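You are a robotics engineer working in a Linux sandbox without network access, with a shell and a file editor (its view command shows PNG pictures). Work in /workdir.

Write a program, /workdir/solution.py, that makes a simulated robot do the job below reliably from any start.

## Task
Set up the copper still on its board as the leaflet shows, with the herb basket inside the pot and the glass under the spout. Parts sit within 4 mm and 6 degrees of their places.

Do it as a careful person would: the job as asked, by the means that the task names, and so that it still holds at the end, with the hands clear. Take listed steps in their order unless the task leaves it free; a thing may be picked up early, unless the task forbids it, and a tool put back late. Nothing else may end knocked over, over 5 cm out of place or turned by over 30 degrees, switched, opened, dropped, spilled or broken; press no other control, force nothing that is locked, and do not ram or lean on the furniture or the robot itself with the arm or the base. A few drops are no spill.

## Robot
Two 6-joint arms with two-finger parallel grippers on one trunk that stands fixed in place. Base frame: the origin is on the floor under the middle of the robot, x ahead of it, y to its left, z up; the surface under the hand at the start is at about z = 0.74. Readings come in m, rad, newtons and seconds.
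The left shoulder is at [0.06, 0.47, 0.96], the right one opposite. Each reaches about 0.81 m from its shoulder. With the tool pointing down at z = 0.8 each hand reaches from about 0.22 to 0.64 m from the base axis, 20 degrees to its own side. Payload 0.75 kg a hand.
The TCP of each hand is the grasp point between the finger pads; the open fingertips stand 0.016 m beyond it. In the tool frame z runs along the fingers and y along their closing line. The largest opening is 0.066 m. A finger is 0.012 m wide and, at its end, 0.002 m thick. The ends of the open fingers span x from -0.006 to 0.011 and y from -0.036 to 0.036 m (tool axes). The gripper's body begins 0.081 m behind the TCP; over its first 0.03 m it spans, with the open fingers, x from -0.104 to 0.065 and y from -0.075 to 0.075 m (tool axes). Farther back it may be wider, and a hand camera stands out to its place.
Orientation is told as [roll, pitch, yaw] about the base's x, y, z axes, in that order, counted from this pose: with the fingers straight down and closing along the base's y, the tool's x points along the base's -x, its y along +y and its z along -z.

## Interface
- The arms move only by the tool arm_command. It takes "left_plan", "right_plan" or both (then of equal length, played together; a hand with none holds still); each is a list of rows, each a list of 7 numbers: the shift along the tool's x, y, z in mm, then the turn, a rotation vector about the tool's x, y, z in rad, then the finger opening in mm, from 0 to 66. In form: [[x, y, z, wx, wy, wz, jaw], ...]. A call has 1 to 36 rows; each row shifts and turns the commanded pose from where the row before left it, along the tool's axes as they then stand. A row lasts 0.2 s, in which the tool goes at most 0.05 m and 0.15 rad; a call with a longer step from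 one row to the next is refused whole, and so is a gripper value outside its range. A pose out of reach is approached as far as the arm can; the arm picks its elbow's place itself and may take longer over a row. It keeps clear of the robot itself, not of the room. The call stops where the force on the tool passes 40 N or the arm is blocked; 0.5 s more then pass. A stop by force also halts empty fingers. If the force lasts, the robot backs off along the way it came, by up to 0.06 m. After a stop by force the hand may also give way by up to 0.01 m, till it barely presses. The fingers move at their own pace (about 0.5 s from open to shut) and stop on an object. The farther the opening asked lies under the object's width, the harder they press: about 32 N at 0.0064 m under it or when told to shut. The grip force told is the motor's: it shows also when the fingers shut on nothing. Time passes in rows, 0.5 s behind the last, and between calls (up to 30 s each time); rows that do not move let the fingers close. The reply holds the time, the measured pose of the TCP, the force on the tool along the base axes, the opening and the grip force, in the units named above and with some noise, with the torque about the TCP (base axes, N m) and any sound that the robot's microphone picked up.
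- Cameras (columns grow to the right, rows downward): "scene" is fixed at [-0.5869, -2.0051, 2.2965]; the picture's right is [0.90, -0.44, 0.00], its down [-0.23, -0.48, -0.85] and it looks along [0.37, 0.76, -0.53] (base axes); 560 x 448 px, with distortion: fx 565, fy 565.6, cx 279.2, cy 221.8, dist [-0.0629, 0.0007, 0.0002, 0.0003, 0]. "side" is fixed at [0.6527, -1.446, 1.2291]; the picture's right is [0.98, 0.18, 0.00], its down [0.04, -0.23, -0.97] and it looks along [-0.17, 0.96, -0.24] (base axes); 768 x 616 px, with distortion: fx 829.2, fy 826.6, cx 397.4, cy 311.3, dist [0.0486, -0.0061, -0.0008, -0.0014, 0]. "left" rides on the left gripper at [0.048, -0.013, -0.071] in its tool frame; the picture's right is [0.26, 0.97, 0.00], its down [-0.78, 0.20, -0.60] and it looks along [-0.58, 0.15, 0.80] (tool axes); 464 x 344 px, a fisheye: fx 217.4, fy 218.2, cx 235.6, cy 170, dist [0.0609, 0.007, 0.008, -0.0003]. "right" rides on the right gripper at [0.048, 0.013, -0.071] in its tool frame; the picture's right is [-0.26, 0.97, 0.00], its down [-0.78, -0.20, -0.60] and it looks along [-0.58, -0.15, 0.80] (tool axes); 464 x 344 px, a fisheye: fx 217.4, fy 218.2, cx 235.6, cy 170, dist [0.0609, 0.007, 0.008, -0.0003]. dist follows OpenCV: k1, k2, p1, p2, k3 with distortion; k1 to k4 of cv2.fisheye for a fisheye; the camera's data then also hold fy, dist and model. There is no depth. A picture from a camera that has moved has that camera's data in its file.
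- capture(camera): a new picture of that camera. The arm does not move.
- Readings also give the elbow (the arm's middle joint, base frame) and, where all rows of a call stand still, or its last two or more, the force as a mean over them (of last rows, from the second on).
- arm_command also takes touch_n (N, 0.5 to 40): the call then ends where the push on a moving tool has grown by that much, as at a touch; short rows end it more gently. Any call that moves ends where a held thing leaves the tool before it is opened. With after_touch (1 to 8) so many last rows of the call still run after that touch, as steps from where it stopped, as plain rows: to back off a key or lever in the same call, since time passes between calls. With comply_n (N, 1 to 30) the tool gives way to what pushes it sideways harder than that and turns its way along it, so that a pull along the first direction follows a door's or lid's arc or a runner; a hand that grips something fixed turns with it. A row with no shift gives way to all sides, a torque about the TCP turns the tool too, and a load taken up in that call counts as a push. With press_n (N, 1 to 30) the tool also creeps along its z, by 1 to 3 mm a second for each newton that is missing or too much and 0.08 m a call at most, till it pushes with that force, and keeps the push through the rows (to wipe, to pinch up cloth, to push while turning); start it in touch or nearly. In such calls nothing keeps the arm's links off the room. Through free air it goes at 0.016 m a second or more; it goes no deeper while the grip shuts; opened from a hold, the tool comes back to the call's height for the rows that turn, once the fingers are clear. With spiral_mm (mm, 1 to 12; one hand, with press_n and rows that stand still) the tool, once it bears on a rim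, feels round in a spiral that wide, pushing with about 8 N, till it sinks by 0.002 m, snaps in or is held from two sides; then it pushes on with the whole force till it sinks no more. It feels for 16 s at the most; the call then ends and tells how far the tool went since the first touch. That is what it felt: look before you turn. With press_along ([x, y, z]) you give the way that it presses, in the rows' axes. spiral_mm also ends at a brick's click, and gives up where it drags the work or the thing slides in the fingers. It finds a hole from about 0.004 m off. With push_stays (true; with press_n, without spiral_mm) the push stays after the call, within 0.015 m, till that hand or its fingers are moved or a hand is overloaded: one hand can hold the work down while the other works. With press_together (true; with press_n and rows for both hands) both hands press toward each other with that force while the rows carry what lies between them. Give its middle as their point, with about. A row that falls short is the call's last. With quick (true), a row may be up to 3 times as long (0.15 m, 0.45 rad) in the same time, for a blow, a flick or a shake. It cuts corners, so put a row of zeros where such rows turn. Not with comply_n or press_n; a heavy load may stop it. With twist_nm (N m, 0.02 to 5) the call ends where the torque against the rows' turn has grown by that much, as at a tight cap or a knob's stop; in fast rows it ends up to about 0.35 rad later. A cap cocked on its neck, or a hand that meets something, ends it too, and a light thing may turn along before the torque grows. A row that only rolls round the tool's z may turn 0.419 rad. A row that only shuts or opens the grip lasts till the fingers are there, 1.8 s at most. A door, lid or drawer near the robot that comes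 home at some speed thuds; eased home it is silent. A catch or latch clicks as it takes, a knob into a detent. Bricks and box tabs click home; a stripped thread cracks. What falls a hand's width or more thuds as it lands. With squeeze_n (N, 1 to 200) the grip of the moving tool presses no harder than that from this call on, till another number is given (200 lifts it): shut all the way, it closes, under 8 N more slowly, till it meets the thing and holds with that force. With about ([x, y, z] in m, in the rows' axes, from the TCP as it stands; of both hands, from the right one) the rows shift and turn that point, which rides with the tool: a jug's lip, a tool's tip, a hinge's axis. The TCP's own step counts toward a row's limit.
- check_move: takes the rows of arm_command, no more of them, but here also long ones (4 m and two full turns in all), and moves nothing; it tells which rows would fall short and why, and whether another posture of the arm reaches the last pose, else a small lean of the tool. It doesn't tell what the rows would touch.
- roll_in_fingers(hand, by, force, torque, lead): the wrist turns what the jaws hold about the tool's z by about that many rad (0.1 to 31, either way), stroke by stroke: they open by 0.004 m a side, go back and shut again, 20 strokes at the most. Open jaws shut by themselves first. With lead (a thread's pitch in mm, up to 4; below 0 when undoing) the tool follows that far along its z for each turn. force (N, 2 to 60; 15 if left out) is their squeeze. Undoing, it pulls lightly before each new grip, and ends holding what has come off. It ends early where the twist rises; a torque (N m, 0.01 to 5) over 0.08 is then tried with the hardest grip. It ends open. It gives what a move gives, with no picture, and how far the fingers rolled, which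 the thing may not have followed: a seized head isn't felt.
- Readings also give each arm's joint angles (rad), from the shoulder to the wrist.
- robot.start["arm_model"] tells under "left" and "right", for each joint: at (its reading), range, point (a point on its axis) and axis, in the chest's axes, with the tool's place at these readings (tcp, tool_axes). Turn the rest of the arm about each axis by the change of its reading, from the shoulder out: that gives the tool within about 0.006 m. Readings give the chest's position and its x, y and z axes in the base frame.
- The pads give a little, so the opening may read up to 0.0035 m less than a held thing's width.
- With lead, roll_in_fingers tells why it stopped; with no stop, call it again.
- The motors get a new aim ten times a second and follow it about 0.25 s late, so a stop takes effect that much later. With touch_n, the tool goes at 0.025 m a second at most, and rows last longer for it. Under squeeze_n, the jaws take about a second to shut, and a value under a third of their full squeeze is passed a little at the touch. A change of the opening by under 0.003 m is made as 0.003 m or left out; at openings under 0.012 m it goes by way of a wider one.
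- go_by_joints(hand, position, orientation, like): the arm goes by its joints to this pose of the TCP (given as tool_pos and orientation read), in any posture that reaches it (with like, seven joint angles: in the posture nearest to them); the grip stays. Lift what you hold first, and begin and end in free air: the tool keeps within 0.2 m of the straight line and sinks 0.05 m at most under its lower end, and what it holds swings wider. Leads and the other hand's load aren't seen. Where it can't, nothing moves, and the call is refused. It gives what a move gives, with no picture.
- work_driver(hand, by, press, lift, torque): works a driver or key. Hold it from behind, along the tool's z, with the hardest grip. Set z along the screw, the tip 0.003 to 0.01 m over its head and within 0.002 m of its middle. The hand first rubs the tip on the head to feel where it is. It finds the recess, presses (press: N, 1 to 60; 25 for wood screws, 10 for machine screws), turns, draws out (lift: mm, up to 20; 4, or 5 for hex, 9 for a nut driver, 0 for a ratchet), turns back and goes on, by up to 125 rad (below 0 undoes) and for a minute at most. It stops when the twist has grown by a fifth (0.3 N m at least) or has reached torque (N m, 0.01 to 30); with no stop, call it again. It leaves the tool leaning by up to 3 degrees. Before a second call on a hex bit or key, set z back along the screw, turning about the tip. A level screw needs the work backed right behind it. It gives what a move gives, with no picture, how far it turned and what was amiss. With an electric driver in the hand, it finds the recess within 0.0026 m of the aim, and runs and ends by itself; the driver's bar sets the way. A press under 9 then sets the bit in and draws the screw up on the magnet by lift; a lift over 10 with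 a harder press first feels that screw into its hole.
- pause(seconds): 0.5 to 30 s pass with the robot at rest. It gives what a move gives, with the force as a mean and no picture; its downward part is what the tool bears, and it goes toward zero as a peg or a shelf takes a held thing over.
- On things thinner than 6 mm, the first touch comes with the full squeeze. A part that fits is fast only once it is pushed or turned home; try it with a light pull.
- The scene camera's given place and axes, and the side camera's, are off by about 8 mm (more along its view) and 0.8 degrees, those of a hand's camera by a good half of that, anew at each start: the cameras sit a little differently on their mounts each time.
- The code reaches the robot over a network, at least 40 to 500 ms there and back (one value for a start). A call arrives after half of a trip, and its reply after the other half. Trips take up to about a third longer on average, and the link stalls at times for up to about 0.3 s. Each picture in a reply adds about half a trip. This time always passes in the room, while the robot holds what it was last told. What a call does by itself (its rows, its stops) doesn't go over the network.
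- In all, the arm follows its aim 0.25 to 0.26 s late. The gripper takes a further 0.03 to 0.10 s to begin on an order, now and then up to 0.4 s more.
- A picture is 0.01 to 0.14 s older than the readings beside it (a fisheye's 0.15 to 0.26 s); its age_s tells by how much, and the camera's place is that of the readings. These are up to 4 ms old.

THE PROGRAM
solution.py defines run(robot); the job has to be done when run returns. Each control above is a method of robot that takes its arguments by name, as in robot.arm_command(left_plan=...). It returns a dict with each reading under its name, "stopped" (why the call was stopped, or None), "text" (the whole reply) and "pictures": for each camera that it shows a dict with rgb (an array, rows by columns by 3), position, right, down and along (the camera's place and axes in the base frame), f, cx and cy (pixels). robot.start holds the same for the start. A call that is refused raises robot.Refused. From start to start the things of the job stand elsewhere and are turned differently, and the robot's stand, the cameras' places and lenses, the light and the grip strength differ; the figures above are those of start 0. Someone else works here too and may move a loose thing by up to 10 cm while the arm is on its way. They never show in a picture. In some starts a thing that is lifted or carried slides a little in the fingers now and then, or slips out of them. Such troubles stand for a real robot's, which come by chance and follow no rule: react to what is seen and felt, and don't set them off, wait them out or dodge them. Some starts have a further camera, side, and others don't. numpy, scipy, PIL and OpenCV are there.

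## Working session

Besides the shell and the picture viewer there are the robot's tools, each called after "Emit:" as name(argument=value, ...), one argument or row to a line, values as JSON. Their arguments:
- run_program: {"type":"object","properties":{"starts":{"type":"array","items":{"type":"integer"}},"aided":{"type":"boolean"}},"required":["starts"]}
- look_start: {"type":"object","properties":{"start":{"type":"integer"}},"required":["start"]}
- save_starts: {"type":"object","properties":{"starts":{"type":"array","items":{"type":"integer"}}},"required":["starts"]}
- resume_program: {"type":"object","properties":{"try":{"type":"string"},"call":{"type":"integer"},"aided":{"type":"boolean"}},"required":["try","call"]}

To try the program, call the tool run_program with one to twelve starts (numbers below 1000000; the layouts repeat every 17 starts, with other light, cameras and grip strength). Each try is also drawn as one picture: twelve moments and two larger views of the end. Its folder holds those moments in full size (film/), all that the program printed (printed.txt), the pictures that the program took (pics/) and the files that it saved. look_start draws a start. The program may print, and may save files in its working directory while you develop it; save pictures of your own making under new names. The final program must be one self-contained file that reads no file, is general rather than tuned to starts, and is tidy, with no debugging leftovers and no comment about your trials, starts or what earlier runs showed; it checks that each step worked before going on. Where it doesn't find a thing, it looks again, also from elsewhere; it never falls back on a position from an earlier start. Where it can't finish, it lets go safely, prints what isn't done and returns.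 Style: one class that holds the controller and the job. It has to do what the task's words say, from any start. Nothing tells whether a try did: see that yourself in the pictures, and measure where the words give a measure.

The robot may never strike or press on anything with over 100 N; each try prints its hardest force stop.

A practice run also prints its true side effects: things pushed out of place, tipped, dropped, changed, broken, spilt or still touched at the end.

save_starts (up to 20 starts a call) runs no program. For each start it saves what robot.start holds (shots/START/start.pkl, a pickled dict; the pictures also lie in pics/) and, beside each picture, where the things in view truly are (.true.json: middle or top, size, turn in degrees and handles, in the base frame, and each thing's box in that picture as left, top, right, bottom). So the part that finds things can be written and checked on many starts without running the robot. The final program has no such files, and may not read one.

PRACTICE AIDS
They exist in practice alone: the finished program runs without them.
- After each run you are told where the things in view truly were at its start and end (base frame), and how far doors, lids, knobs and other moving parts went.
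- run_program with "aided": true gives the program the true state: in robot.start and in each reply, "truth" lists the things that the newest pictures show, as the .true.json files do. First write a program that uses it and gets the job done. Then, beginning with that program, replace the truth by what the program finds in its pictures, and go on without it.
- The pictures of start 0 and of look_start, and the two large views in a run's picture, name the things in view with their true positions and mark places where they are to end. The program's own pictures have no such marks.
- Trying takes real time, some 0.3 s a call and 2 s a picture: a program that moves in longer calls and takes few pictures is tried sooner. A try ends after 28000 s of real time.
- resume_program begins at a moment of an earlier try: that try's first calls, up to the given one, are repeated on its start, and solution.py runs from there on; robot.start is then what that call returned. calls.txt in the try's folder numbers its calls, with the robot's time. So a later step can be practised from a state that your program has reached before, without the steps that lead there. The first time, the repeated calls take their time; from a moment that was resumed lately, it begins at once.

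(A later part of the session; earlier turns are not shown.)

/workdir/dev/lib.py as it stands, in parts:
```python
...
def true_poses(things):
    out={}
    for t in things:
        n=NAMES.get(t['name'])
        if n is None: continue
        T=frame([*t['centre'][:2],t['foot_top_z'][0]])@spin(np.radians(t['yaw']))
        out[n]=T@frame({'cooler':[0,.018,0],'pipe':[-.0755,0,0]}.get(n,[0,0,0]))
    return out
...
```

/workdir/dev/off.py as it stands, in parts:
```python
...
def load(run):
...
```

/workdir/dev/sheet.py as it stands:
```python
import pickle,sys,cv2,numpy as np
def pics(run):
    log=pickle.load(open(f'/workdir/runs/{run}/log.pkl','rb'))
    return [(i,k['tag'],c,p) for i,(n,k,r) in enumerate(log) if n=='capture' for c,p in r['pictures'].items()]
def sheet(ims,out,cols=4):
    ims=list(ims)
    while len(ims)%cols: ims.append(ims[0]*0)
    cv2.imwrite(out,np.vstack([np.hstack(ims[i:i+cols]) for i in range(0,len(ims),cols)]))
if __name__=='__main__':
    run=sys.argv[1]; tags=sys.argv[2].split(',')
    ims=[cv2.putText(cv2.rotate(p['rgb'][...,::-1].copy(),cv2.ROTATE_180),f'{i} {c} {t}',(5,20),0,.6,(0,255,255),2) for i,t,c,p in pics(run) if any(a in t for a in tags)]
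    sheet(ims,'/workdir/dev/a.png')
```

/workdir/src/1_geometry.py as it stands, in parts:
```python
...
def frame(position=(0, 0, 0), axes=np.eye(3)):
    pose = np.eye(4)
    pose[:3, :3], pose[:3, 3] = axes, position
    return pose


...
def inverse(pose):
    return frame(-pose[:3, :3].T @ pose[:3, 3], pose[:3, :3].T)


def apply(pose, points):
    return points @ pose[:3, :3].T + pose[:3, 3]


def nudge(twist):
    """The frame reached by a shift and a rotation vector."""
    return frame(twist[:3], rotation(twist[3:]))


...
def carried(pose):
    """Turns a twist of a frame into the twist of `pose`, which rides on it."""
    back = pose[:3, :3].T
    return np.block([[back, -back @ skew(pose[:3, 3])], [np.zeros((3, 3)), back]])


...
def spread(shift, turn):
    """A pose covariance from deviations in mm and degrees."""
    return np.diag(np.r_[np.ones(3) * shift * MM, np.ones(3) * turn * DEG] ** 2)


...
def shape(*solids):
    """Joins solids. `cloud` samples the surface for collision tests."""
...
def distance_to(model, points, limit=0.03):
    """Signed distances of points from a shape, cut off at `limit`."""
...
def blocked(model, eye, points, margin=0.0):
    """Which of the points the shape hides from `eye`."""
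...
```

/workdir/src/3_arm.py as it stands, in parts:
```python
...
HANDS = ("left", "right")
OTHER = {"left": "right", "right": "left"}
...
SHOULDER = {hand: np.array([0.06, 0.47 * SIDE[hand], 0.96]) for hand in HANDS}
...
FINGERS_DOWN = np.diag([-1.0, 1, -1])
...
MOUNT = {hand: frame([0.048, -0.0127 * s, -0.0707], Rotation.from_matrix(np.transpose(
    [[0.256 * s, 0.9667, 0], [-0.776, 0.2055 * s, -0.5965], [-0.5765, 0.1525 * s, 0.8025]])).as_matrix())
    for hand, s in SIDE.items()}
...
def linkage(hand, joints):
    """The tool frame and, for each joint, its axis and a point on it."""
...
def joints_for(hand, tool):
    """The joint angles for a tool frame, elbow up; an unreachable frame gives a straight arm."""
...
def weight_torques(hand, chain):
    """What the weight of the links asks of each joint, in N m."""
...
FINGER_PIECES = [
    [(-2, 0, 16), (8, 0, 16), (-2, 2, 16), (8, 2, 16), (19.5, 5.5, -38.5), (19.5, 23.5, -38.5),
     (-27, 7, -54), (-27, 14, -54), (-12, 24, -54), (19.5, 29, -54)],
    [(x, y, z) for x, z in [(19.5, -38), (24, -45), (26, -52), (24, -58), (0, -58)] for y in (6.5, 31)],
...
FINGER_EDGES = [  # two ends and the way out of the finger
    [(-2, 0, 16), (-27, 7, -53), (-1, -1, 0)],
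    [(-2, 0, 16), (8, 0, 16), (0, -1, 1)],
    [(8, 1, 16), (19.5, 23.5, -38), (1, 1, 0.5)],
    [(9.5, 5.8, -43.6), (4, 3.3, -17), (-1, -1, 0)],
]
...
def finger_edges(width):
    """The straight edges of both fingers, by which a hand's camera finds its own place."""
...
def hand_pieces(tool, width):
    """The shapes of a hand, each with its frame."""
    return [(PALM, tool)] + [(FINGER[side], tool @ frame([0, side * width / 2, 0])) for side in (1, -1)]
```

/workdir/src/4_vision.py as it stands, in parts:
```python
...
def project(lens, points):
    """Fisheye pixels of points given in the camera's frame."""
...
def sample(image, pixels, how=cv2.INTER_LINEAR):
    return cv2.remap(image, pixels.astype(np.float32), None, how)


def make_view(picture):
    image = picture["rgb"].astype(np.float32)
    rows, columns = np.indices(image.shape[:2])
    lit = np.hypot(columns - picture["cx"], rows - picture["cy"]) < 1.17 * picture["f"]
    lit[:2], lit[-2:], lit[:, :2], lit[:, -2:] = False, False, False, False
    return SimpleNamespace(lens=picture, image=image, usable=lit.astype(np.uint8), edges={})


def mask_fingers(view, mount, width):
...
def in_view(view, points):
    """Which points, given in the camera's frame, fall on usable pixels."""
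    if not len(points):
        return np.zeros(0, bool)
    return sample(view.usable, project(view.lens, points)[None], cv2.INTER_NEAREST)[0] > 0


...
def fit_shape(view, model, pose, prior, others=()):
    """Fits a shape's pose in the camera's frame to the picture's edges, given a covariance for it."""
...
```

View /workdir/dev/a.png

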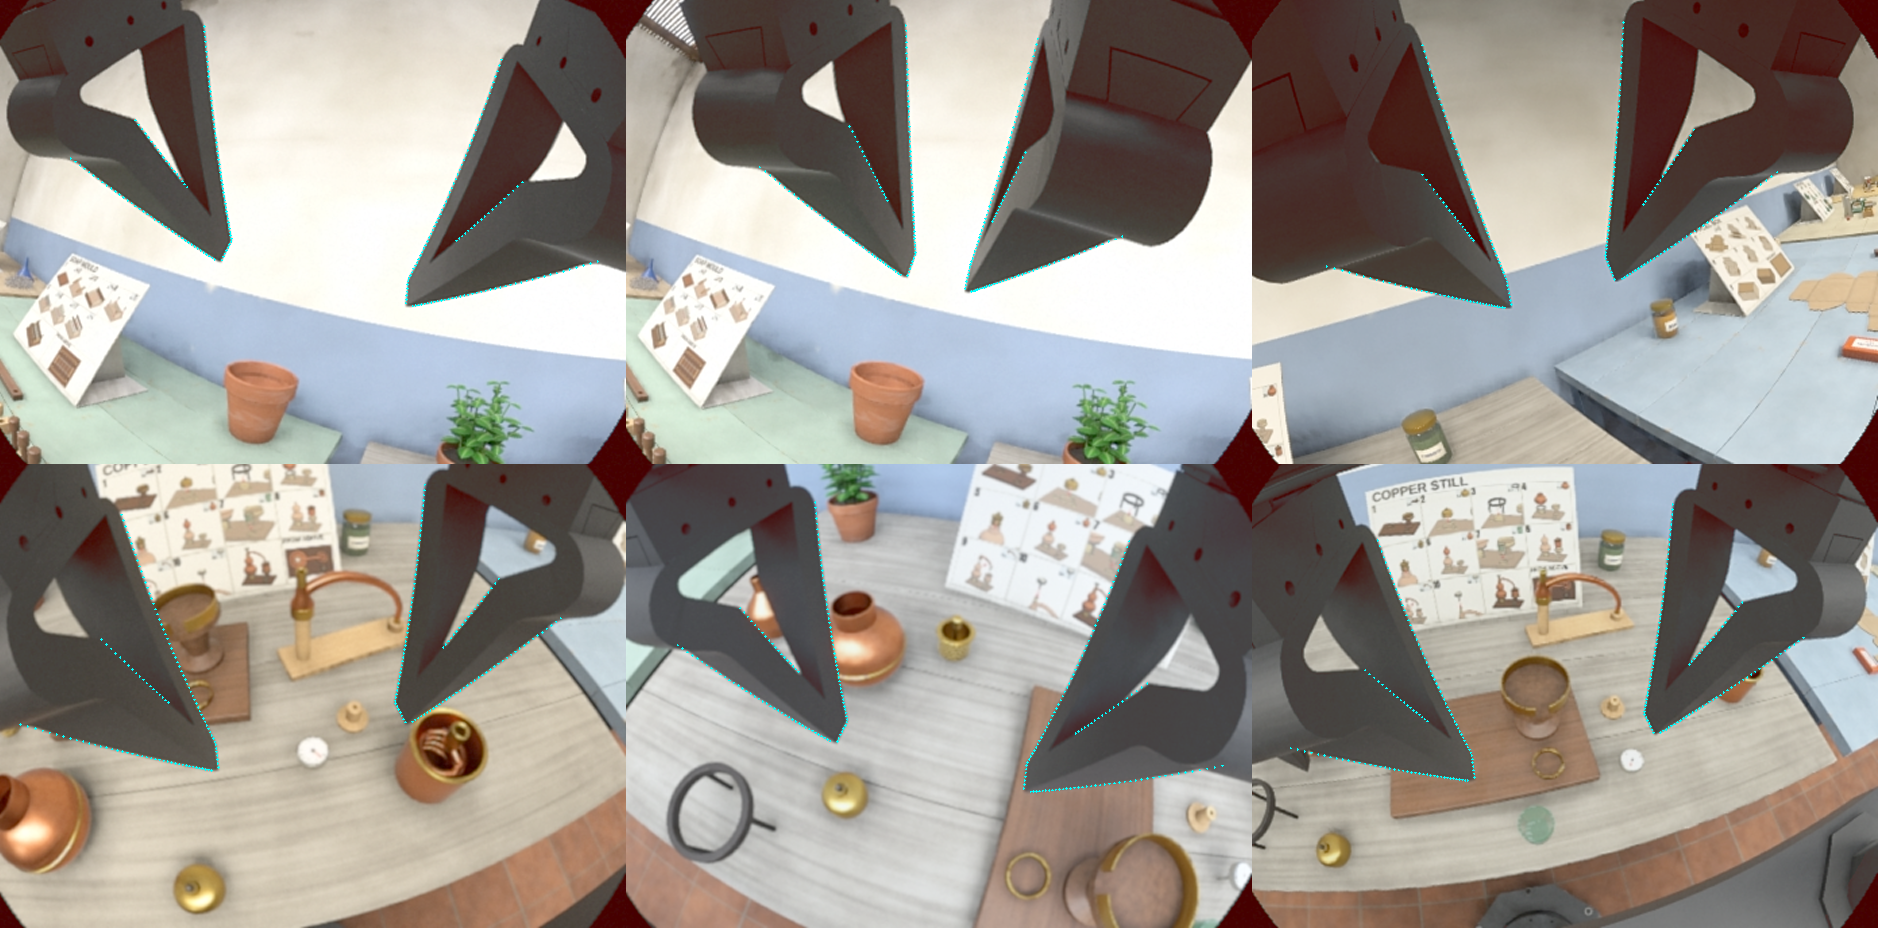

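```bash
cd /workdir; python - <<'E'
s=open('src/3_arm.py').read()
s=s.replace("""    [(-2, 0, 16), (-27, 7, -53), (-1, -1, 0)],
    [(-2, 0, 16), (8, 0, 16), (0, -1, 1)],
    [(8, 1, 16), (19.5, 23.5, -38), (1, 1, 0.5)],
    [(9.5, 5.8, -43.6), (4, 3.3, -17), (-1, -1, 0)],""","""    [(-1.8, 0, 16), (-26.9, 7, -53), (-1, -1, 0)],
    [(-2, 0, 16), (7.9, 0.1, 16), (0, -1, 1)],
    [(8, 2.1, 16), (18.6, 25.7, -37.9), (1, 1, 0.5)],
    [(9.7, 6.4, -43.6), (4.6, 3.5, -17), (-1, -1, 0)],""").replace("(19.5, 5.5, -38.5), (19.5, 23.5, -38.5)","(19, 5.5, -38), (19, 25.7, -38)").replace("(-12, 24, -54), (19.5, 29, -54)","(-12, 26, -54), (19, 31, -54)")
open('src/3_arm.py','w').write(s)
E
cat > src/6a_belief.py <<'E'


# ---------------------------------------------------------------- the job

# Expected errors of an arm: its base, joint zeros, joint sag per N m, joint play, flange,
# a wander that changes with the posture, and the camera's mount.
ARM_ERRORS = block_diag(spread(12, 0.5), np.diag((np.array([1.5, 2.5, 2, 2.5, 3.5, 2.5]) * DEG) ** 2),
                        np.diag((np.array([0.01, 0.4, 0.4, 1.5, 2, 1]) * DEG) ** 2),
                        np.diag((np.array([0.01, 0.01, 0.01, 0.3, 0.3, 0.3]) * DEG) ** 2),
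                        spread(1.5, 0.3), spread(0.7, 0.2), spread(5, 0.5))
PICTURE_ERROR = spread(0.15, 0.1)
SEEN = 0.55  # the share of a part's outline that a picture has to bear out


class Failure(Exception):
    """A step cannot go on as planned."""


class StillBuilder:
    """Controls both arms and builds the still."""

    def __init__(self, robot):
        self.robot = robot
        self.reading = robot.start
        self.slot = {hand: 42 * i + np.arange(42) for i, hand in enumerate(HANDS)}
        self.slot.update({name: 84 + 6 * i + np.arange(6) for i, name in enumerate(SHAPES)})
        self.anchor = {}  # poses of the known parts: in the room, or in the tool frame while held
        self.held_by = {}
        self.joints = {hand: self.read_joints(hand) for hand in HANDS}
        self.width = {hand: self.reading[hand + "_grip_width"] for hand in HANDS}
        self.forget()

    # ------------------------------------------------------------ what is known

    def forget(self):
        self.state = np.zeros(84 + 6 * len(SHAPES))
        self.doubt = block_diag(ARM_ERRORS, ARM_ERRORS, np.zeros((6 * len(SHAPES),) * 2))

    def read_pose(self, hand):
        axes = Rotation.from_euler("xyz", self.reading[hand + "_orientation"]).as_matrix() @ FINGERS_DOWN
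        return frame(self.reading[hand + "_tool_pos"], axes)

    def read_joints(self, hand):
        return joints_for(hand, self.read_pose(hand))

    def arm_errors(self, hand):
        return self.state[self.slot[hand]].reshape(7, 6)

    def joint_slack(self, hand, joints):
        """What the arm's weight adds to its joints, and the two terms that it is made of."""
        _, _, sag, play, *_ = self.arm_errors(hand)
        torque = weight_torques(hand, linkage(hand, joints))
        side = np.tanh(torque / 0.04)
        return sag * torque + play * side, torque, side

    def arm_base(self, hand):
        return frame(SHOULDER[hand]) @ nudge(self.arm_errors(hand)[0]) @ frame(-SHOULDER[hand])

    def tool_slopes(self, hand, joints=None):
        """The true tool frame, and its twist for a change of the state."""
        joints = self.joints[hand] if joints is None else joints
        _, zero, _, _, flange, wander, _ = self.arm_errors(hand)
        slack, torque, side = self.joint_slack(hand, joints + zero)
        chain = linkage(hand, joints + zero + slack)
        axes = chain.tool[:3, :3]
        by_joint = np.c_[np.cross(chain.axes, chain.tool[:3, 3] - chain.points) @ axes, chain.axes @ axes].T
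        slopes = np.zeros((6, len(self.state)))
        slopes[:, self.slot[hand][:36]] = np.c_[carried(frame(-SHOULDER[hand]) @ chain.tool), by_joint,
                                                by_joint * torque, by_joint * side, np.eye(6), np.eye(6)]
        return self.arm_base(hand) @ chain.tool @ nudge(flange + wander), slopes

    def tool(self, hand, joints=None):
        return self.tool_slopes(hand, joints)[0]

    def mount(self, hand):
        return MOUNT[hand] @ nudge(self.arm_errors(hand)[6])

    def camera_slopes(self, hand):
        tool, slopes = self.tool_slopes(hand)
        slopes = carried(self.mount(hand)) @ slopes
        slopes[:, self.slot[hand][36:]] = np.eye(6)
        return tool @ self.mount(hand), slopes

    def own_pose(self, name):
        return self.anchor[name] @ nudge(self.state[self.slot[name]])

    def part_slopes(self, name):
        pose, slopes = self.own_pose(name), np.zeros((6, len(self.state)))
        if name in self.held_by:
            tool, slopes = self.tool_slopes(self.held_by[name])
            pose, slopes = tool @ pose, carried(pose) @ slopes
        slopes[:, self.slot[name]] = np.eye(6)
        return pose, slopes

    def pose(self, name):
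        return self.part_slopes(name)[0]

    def seen_from(self, hand, name):
        """A part's pose in a camera's frame, and its twist for a change of the state."""
        camera, camera_slopes = self.camera_slopes(hand)
        pose, slopes = self.part_slopes(name)
        pose = inverse(camera) @ pose
        return pose, slopes - carried(pose) @ camera_slopes

    def fingers_from(self, hand):
        pose, slopes = inverse(self.mount(hand)), np.zeros((6, len(self.state)))
        slopes[:, self.slot[hand][36:]] = -carried(pose)
        return pose, slopes

    def believe(self, name, pose, covariance, hand=None):
        """Starts a part's estimate anew, in the room or in a hand."""
        slot = self.slot[name]
        self.anchor[name], self.state[slot] = pose, 0
        self.doubt[slot], self.doubt[:, slot] = 0, 0
        self.doubt[np.ix_(slot, slot)] = covariance
        self.held_by.pop(name, None)
        if hand:
            self.held_by[name] = hand

    def loosen(self, name, covariance):
        self.doubt[np.ix_(self.slot[name], self.slot[name])] += covariance

    def moved_to(self, hand, joints):
        """Notes new joint readings; the arm's wander renews with the way it has gone."""
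        kept = np.exp(-np.linalg.norm(joints - self.joints[hand]) / 0.6)
        slot = self.slot[hand][30:36]
        self.state[slot] *= kept
        self.doubt[slot] *= kept
        self.doubt[:, slot] *= kept
        self.doubt[np.ix_(slot, slot)] += (1 - kept ** 2) * ARM_ERRORS[30:36, 30:36]
        self.joints[hand] = joints

    def absorb(self, fit, predict):
        """Iterated Kalman update with a fit; `predict` gives the fitted pose and its slopes from the state."""
        before = self.state.copy()
        for _ in range(3 if fit.doubt > 5 else 1):
            pose, slopes = predict()
            shared = self.doubt @ slopes.T
            gain = shared @ np.linalg.inv(np.eye(6) + fit.information @ (slopes @ shared + PICTURE_ERROR))
            miss = gap(pose, fit.pose) + slopes @ (self.state - before)
            self.state = before + gain @ (fit.information @ miss + fit.pull)
        self.doubt = self.doubt - gain @ fit.information @ shared.T
        self.doubt = (self.doubt + self.doubt.T) / 2

    def screens(self, hand, without=()):
        """Everything that may hide a part from a hand's camera, in that camera's frame."""
        back = inverse(self.camera_slopes(hand)[0])
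        other = OTHER[hand]
        return ([(SHAPES[name], back @ self.pose(name), 0.3 * MM) for name in self.anchor if name not in without]
                + [(model, back @ pose, 2 * MM) for model, pose in hand_pieces(self.tool(other), self.width[other])])

    def study_fingers(self, hand, view):
        pose, slopes = self.fingers_from(hand)
        fit = fit_shape(view, finger_edges(self.width[hand]), pose, slopes @ self.doubt @ slopes.T + PICTURE_ERROR)
        if fit and fit.support > SEEN:
            self.absorb(fit, lambda: self.fingers_from(hand))

    def study(self, hand, view, names=None):
        """Fits the known parts to a picture, the largest first, and tells for each that is in view how it went."""
        def apparent_size(name):
            middle = apply(self.seen_from(hand, name)[0], (SHAPES[name].low + SHAPES[name].high) / 2)
            return np.linalg.norm(SHAPES[name].high - SHAPES[name].low) / np.linalg.norm(middle)

        sizes = {name: apparent_size(name) for name in self.anchor if names is None or name in names}
        fits = {}
        for name in sorted((name for name in sizes if sizes[name] > 0.16), key=lambda name: -sizes[name]):
            pose, slopes = self.seen_from(hand, name)
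            if in_view(view, apply(pose, SHAPES[name].cloud)).mean() < 0.08:
                continue
            fit = fit_shape(view, SHAPES[name], pose, slopes @ self.doubt @ slopes.T + PICTURE_ERROR,
                            self.screens(hand, [name]))
            if fit and fit.count >= 20:
                fit.good = fit.support > SEEN and fit.surprise < 9
                if fit.good:
                    self.absorb(fit, lambda: self.seen_from(hand, name))
                fits[name] = fit
        return fits
E
cat > dev/e1.py <<'E'
from lib import *
import lib
from types import SimpleNamespace as NS
def tour(run,verbose=True,shift=None):
    log=pickle.load(open(f'runs/{run}/log.pkl','rb')); B=StillBuilder(NS(start=log[0][2])); T={}; first=set(); out=[]
    for i,(n,k,r) in enumerate(log):
        for name,P in true_poses(r.get('truth',[])).items():
            if name not in T or np.abs(P-T[name])[:3,3].max()>.004: T[name]=P; B.believe(name,P,spread([1,1,.05] if name!='pipe' else 1,[.02,.02,1] if name!='pipe' else 1))
        if 'left_tool_pos' in r:
            B.reading=r
            for h in HANDS: B.moved_to(h,B.read_joints(h))
        if n!='capture': continue
        for h,p in r['pictures'].items():
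            if h not in HANDS: continue
            t=time.time(); v=make_view(p); C=frame(p['position'],Rotation.from_matrix(np.array([p['right'],p['down'],p['along']]).T).as_matrix())
            if h not in first: B.study_fingers(h,v); first.add(h)
            mask_fingers(v,B.mount(h),B.width[h]); pre=B.tool(h); _,J=B.tool_slopes(h); sd=np.sqrt(np.diag(J@B.doubt@J.T))
            fits=B.study(h,v); d=gap(pre,B.tool(h))*[1e3,1e3,1e3,57.3,57.3,57.3]
            out.append(NS(i=i,h=h,v=v,fits=fits,d=d,cam=B.camera_slopes(h)[0],poses={n:B.pose(n) for n in B.anchor},q=B.joints[h],tool=gap(B.read_pose(h),C@inverse(MOUNT[h]))))
            if verbose and (np.abs(d[:3]).max()>2.5 or sum(not f.good for f in fits.values())>0): print(i,h[0],'%.1fs'%(time.time()-t),'d',d,'sd %.1f'%(sd[:3].max()*1e3),len(fits),' '.join(f'{n}:{f.count}/{f.support:.2f}/{f.surprise:.0f}' for n,f in fits.items() if not f.good))
    return B,out
if __name__=='__main__':
  for run in ('005_start3','005_start12'):
    B,out=tour(run)
    for h in HANDS:
        D=np.array([o.d for o in out if o.h==h])[5:]; print(h,'innov rms',np.sqrt((D**2).mean(0)),'cam-tool',np.array([o.tool for o in out if o.h==h]).mean(0)*1e3); e=B.arm_errors(h); print(e[0,:3]*1e3,np.degrees(e[1:4]).ravel(),e[4,:3]*1e3)
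    for n in SHAPES:
        F=[o.fits[n] for o in out if n in o.fits]; print(n,len(F),np.percentile([f.support for f in F],[5,25,50,95]),np.percentile([f.surprise for f in F],[50,95]),end='; ')
    pickle.dump([NS(h=o.h,v=NS(lens=o.v.lens,usable=o.v.usable),cam=o.cam,poses=o.poses,good=[n for n,f in o.fits.items() if f.good]) for o in out],open(f'dev/tour_{run}.pkl','wb'))
E
time python dev/e1.py
```

```text
4 l 0.3s d [-12.23 -20.9   -6.5    0.24  -5.76   3.12] sd 36.2 6 
8 l 0.1s d [ 5.91  2.07 -2.25 -0.04 -0.08  0.02] sd 6.3 2 
24 l 0.1s d [0. 0. 0. 0. 0. 0.] sd 5.6 3 trivet:118/0.38/2 basket:148/0.31/2 burner:79/0.22/1
44 l 0.1s d [-3.83 -0.06  1.67  0.72 -0.22  0.6 ] sd 1.5 8 basket:86/0.17/0 trivet:239/0.32/4 burner:79/0.30/1
68 l 0.1s d [ 2.11  3.05 -1.21  0.24  0.2   0.12] sd 1.1 8 basket:153/0.32/1
112 r 0.3s d [ 3.   -4.81 -0.4  -2.69  1.84  5.9 ] sd 32.0 8 
163 r 0.1s d [-0.04  0.12 -0.2   0.13  0.05  0.02] sd 0.9 6 thermometer:46/0.50/0
left innov rms [1.1  0.86 0.67 0.25 0.12 0.18] cam-tool [ 0.34  0.37  0.06 -0.41 -0.56  0.57]
[-20.7    1.03   7.93] [ 0.34  1.31 -1.31 -1.21 -5.99 -2.01  0.   -0.14  0.34  0.14 -0.55 -0.02  0.    0.   -0.    0.09 -0.05 -0.05] [0.11 0.49 1.67]
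right innov rms [0.35 0.27 0.31 0.09 0.1  0.08] cam-tool [-0.1  -0.15 -0.07  0.12 -0.81  0.45]
[ 7.4  -3.47  0.92] [-0.8  -0.15  0.46  2.73  1.76  4.28  0.   -0.02 -0.08 -0.12 -0.12  0.05  0.    0.    0.    0.01  0.02  0.11] [ 0.22  0.25 -0.05]
board 54 [0.72 0.78 0.82 0.89] [0.86 2.03]; burner 13 [0.27 0.83 0.9  0.97] [0.66 1.26]; trivet 25 [0.43 0.83 0.86 0.93] [0.72 3.45]; pot 37 [0.76 0.8  0.83 0.92] [0.78 1.45]; basket 15 [0.27 0.7  0.77 0.87] [0.6  1.32]; head 30 [0.72 0.78 0.82 0.92] [0.87 2.23]; glass 17 [0.72 0.76 0.8  0.93] [1.04 2.19]; cooler 36 [0.64 0.71 0.78 0.9 ] [0.74 1.59]; pipe 50 [0.59 0.68 0.72 0.9 ] [0.76 1.39]; thermometer 30 [0.55 0.61 0.65 0.74] [0.62 1.34]; holder 25 [0.78 0.85 0.86 0.92] [0.4  1.03]; rest 54 [0.66 0.78 0.82 0.91] [0.7  1.73]; 104 r 0.3s d [ 4.62 -8.63 -1.99 -1.92  2.62  2.41] sd 37.3 8 
111 r 0.2s d [ 2.46 -1.45  3.7  -0.33  0.36  0.19] sd 4.3 7 
131 r 0.1s d [ 2.69  1.9  -0.49 -0.16  0.06  0.18] sd 1.4 6 
135 r 0.1s d [-1.44 -0.53 -1.04  0.03 -0.05 -0.05] sd 1.4 5 cooler:261/0.15/1
179 r 0.0s d [-0.11 -0.18 -0.53  0.14  0.02 -0.19] sd 0.8 5 thermometer:22/0.55/0
left innov rms [0.44 0.33 0.3  0.07 0.09 0.04] cam-tool [ 0.55 -0.28 -0.02  1.12  0.03 -0.28]
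[-2.91  2.97  1.59] [-0.43  0.41 -0.53  1.67 -0.06 -2.44  0.   -0.03 -0.04  0.15 -0.22  0.01  0.    0.   -0.   -0.04  0.01  0.01] [ 0.31  0.19 -0.8 ]
right innov rms [0.71 0.49 0.48 0.08 0.11 0.09] cam-tool [-0.02  0.13 -0.03  0.5   0.93  0.03]
[ 8.95 -3.24  1.21] [-0.3  -0.16  1.06  1.23  2.06  1.97  0.   -0.01 -0.23 -0.8  -0.71  0.    0.    0.    0.    0.11  0.12  0.  ] [ 0.06  0.19 -1.35]
board 43 [0.73 0.79 0.83 0.93] [1.03 1.58]; burner 10 [0.73 0.83 0.86 0.94] [0.63 1.05]; trivet 28 [0.81 0.82 0.86 0.94] [0.62 1.62]; pot 33 [0.69 0.73 0.8  0.88] [0.72 1.48]; basket 20 [0.75 0.78 0.79 0.91] [0.73 1.98]; head 37 [0.75 0.82 0.86 0.95] [0.47 1.07]; glass 24 [0.64 0.82 0.87 0.93] [0.77 1.7 ]; cooler 22 [0.65 0.73 0.77 0.88] [0.67 1.57]; pipe 33 [0.63 0.69 0.74 0.92] [0.63 1.58]; thermometer 5 [0.55 0.55 0.71 0.76] [0.73 1.12]; holder 19 [0.82 0.85 0.87 0.92] [0.59 1.4 ]; rest 34 [0.74 0.8  0.86 0.94] [0.92 1.64]; 
real	0m9.728s
user	0m9.209s
sys	0m0.718s
```

```bash
cd /workdir; cat > dev/c1.py <<'E'
from lib import *
from types import SimpleNamespace as NS
import json,collections
L=[]
for run in ('005_start3','005_start12'): L+=[(run[4:]+o.h[0],o) for o in pickle.load(open(f'dev/tour_{run}.pkl','rb'))[::2]]
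for s in range(17):
    st=pickle.load(open(f'shots/{s}/start.pkl','rb')); B=StillBuilder(NS(start=st))
    for f in glob.glob(f'shots/{s}/pics/*.true.json'):
        j=json.load(open(f)); 
        for n,P in true_poses([dict(t,centre=t.get('centre') or t.get('middle')) for t in (j if isinstance(j,list) else j['things']) if 'foot_top_z' in t]).items(): B.believe(n,P,spread([1,1,.05],[.02,.02,1]))
    for h in HANDS:
        v=make_view(st['pictures'][h]); B.study_fingers(h,v); mask_fingers(v,B.mount(h),.066); fits=B.study(h,v); good=[n for n,f in fits.items() if f.good]
        if len(good)<len(fits): print(s,h,len(good),[(n,f.count,round(f.support,2)) for n,f in fits.items() if not f.good])
        L.append((f's{s}{h[0]}',NS(h=h,v=v,cam=B.camera_slopes(h)[0],poses={n:B.pose(n) for n in B.anchor},good=good)))
D=collections.defaultdict(list); refs=[]
g=np.stack(np.meshgrid(np.arange(.28,.72,.01),np.arange(-.6,.6,.01),[.74]),-1).reshape(-1,3)
for tag,o in L:
    im=cv2.GaussianBlur(o.v.lens['rgb'].astype(np.float32),None,.8); back=inverse(o.cam); X=apply(back,g); X=X[in_view(o.v,X)]
    if len(X)<100: continue
    c=sample(im,project(o.v.lens,X)[None])[0]; sat=np.ptp(np.log(c+5),axis=1); ref=np.median(c[sat<np.percentile(sat,60)],0); refs.append(ref)
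    D['table'].append((c/ref)[sat<np.percentile(sat,60)][::10])
    for n in o.good:
        T=back@o.poses[n]; eye=inverse(T)[:3,3]; m=SHAPES[n]; X=np.random.uniform(m.low,m.high,(4000,3)); X=X[distance_to(m,X)<-(.0005 if n in('glass',) else .0025)][:100]
        if not len(X): continue
        X=X[in_view(o.v,apply(T,X))]
        for k,P in o.poses.items():
            if k!=n and len(X): S=inverse(P)@o.poses[n]; X=X[~blocked(SHAPES[k],apply(S,eye),apply(S,X),.002)]
        if len(X): D[n].append(sample(im,project(o.v.lens,apply(T,X))[None])[0]/ref)
print(np.percentile(refs,[0,50,100],axis=0))
ims=[]
for n,v in D.items():
    v=np.concatenate(v)+.05; D[n]=v; a,b,l=np.log(v[:,0]/v[:,1]),np.log(v[:,1]/v[:,2]),np.log(v.mean(1))
    print(n,len(v),'a',np.percentile(a,[5,25,50,75,95]),'b',np.percentile(b,[5,25,50,75,95]),'l',np.percentile(l,[5,25,50,75,95]))
E
time python dev/c1.py
```

```text
[[141.57 133.8  121.  ]
 [187.1  177.91 158.01]
 [218.93 230.26 215.07]]
table 13607 a [-0.01 -0.01 -0.    0.    0.04] b [-0.02 -0.01 -0.    0.    0.05] l [-0.33 -0.02  0.05  0.1   0.17]
board 5270 a [0.19 0.25 0.27 0.29 0.33] b [0.1  0.16 0.19 0.24 0.55] l [-1.03 -0.65 -0.5  -0.42 -0.3 ]
head 3695 a [0.02 0.34 0.5  0.53 0.59] b [0.03 0.27 0.39 0.44 0.51] l [-0.81 -0.58 -0.42 -0.06  0.32]
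pot 4919 a [0.05 0.42 0.52 0.56 0.68] b [0.1  0.35 0.42 0.49 0.61] l [-1.04 -0.75 -0.53 -0.24  0.28]
rest 3541 a [0.04 0.12 0.16 0.17 0.2 ] b [0.2  0.24 0.26 0.28 0.33] l [-0.26 -0.03  0.09  0.14  0.19]
pipe 1360 a [0.18 0.33 0.45 0.55 0.61] b [0.07 0.22 0.36 0.49 0.61] l [-0.94 -0.73 -0.5  -0.25  0.06]
cooler 3188 a [0.23 0.48 0.56 0.59 0.9 ] b [0.25 0.43 0.5  0.55 0.71] l [-1.73 -0.93 -0.72 -0.64 -0.37]
trivet 1379 a [-0.01  0.01  0.02  0.03  0.05] b [-0.03 -0.02 -0.    0.01  0.05] l [-1.27 -1.07 -0.91 -0.79 -0.67]
burner 3209 a [0.02 0.14 0.19 0.21 0.25] b [0.24 0.56 0.67 0.73 0.81] l [-0.82 -0.6  -0.44 -0.23  0.23]
glass 3658 a [-0.4  -0.3  -0.22 -0.14 -0.09] b [0.01 0.05 0.08 0.13 0.19] l [-0.57 -0.44 -0.33 -0.23 -0.11]
basket 292 a [0.07 0.14 0.17 0.21 0.31] b [0.3  0.48 0.61 0.7  0.96] l [-0.89 -0.63 -0.39 -0.21  0.01]
holder 2004 a [0.03 0.11 0.16 0.2  0.23] b [0.18 0.23 0.28 0.33 0.35] l [-0.45 -0.22 -0.05  0.13  0.2 ]
thermometer 1973 a [-0.08 -0.07 -0.05 -0.04 -0.  ] b [-0.12 -0.09 -0.09 -0.06 -0.04] l [0.02 0.31 0.36 0.46 0.54]
real	0m10.803s
user	0m10.467s
sys	0m0.564s
```

```bash
cd /workdir; cat > dev/t8.py <<'E'
from lib import *
for run in ('006_start3','006_start12'):
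  out=pickle.load(open(f'runs/{run}/out.pkl','rb'))
  for H in HANDS:
    R=[];q0=None
    for k,(tag,h,u,r) in enumerate(out):
        if tag in('pic','jaw') or h!=H or k==120: continue
        q=joints_for(h,frame(r[h+'_tool_pos'],Rotation.from_euler('xyz',r[h+'_orientation']).as_matrix()@FINGERS_DOWN)); c=linkage(h,q)
        tau=np.cross(c.axes,c.tool[:3,3]-c.points)@r[h+'_force']+c.axes@r[h+'_moment']
        if q0 is not None and ('stair' in tag or '0.015' in tag): R.append((u-q,q-q0,weight_torques(h,c),tau))
        q0=q
    e,d,g,tau=np.array(R).transpose(1,0,2); print(run,H,'g range',g.min(0),g.max(0))
    for j in range(6):
        m=np.abs(d[:,j])>.004; s=np.sign(d[m,j]); A=np.c_[s*0+1,g[m,j],s,s*np.abs(g[m,j])]
        if j in (0,3,5): A=A[:,[0,2]]
        x=np.linalg.solve(A.T@A+1e-3*np.eye(A.shape[1]),A.T@e[m,j]); y=np.linalg.solve(A.T@A+1e-3*np.eye(A.shape[1]),A.T@tau[m,j])
        print('  ',j,'mrad',x*1e3,'res %.1f'%((A@x-e[m,j]).std()*1e3),'tau',y,'res %.2f'%(A@y-tau[m,j]).std())
E
python dev/t8.py
```

```text
006_start3 left g range [ 0.    2.44  3.25  0.02  0.13 -0.  ] [0.   7.16 3.63 0.15 0.39 0.  ]
   0 mrad [-1.3   2.39] res 2.6 tau [0.09 0.19] res 0.50
   1 mrad [-4.14 -3.27  5.43  2.5 ] res 2.1 tau [ 0.07  0.1   1.35 -0.3 ] res 0.29
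   2 mrad [-37.24   9.15   5.44   0.57] res 4.1 tau [  4.48  -1.36 -11.23   2.17] res 1.12
   3 mrad [0.17 1.6 ] res 5.0 tau [ 0.04 -0.3 ] res 0.17
   4 mrad [  3.82 -16.73   4.32  -3.07] res 3.3 tau [-0.15 -0.53 -2.91  1.38] res 0.82
   5 mrad [-1.59  1.18] res 4.8 tau [-0.01 -0.06] res 0.04
006_start3 right g range [ 0.    2.44  3.26 -0.    0.13 -0.  ] [0.   8.73 3.7  0.15 0.47 0.  ]
   0 mrad [-0.62  2.28] res 2.1 tau [-0.03  0.15] res 0.47
   1 mrad [-1.84 -3.35  8.    1.82] res 3.3 tau [ 0.16  0.08  0.99 -0.19] res 0.67
   2 mrad [-11.87   1.36  -5.99   3.35] res 5.7 tau [-0.21  0.1  -9.28  1.6 ] res 1.05
   3 mrad [0.77 2.66] res 4.0 tau [ 0.03 -0.3 ] res 0.16
   4 mrad [  0.03  -1.33   8.39 -15.22] res 3.7 tau [-0.31 -0.05 -3.48  5.76] res 1.66
   5 mrad [-0.95  0.17] res 5.6 tau [ 0.   -0.05] res 0.05
006_start12 left g range [ 0.    2.43  3.26  0.02  0.13 -0.  ] [0.   7.17 3.62 0.15 0.39 0.  ]
   0 mrad [-0.01  2.36] res 1.7 tau [0.03 0.27] res 0.54
   1 mrad [-0.98 -3.59  7.96  1.71] res 1.5 tau [ 0.28  0.05  1.39 -0.25] res 0.28
   2 mrad [ 7.31 -4.35  7.2   0.22] res 2.1 tau [ 0.02  0.04 -7.57  0.9 ] res 0.42
   3 mrad [0.56 2.04] res 3.8 tau [ 0.01 -0.36] res 0.15
   4 mrad [-2.01  3.74  5.78 -8.35] res 2.1 tau [-0.28  0.65 -2.66 -0.67] res 0.38
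   5 mrad [1.01 1.25] res 3.8 tau [-0.01 -0.07] res 0.05
006_start12 right g range [ 0.    2.45  3.26 -0.    0.13 -0.  ] [0.   8.73 3.7  0.15 0.47 0.  ]
   0 mrad [0.45 1.93] res 1.7 tau [0.01 0.22] res 0.51
   1 mrad [-3.89 -3.03  8.51  1.68] res 2.3 tau [ 0.13  0.09  0.99 -0.14] res 0.78
   2 mrad [16.64 -6.97 21.74 -4.19] res 3.7 tau [-0.57  0.18 -8.28  1.12] res 1.04
   3 mrad [-0.8   3.07] res 3.6 tau [-0.   -0.31] res 0.14
   4 mrad [  0.68  -3.66   4.67 -10.7 ] res 3.6 tau [-0.2  -0.83 -3.64  5.74] res 1.86
   5 mrad [-0.14  0.33] res 3.4 tau [-0.01 -0.06] res 0.05
```

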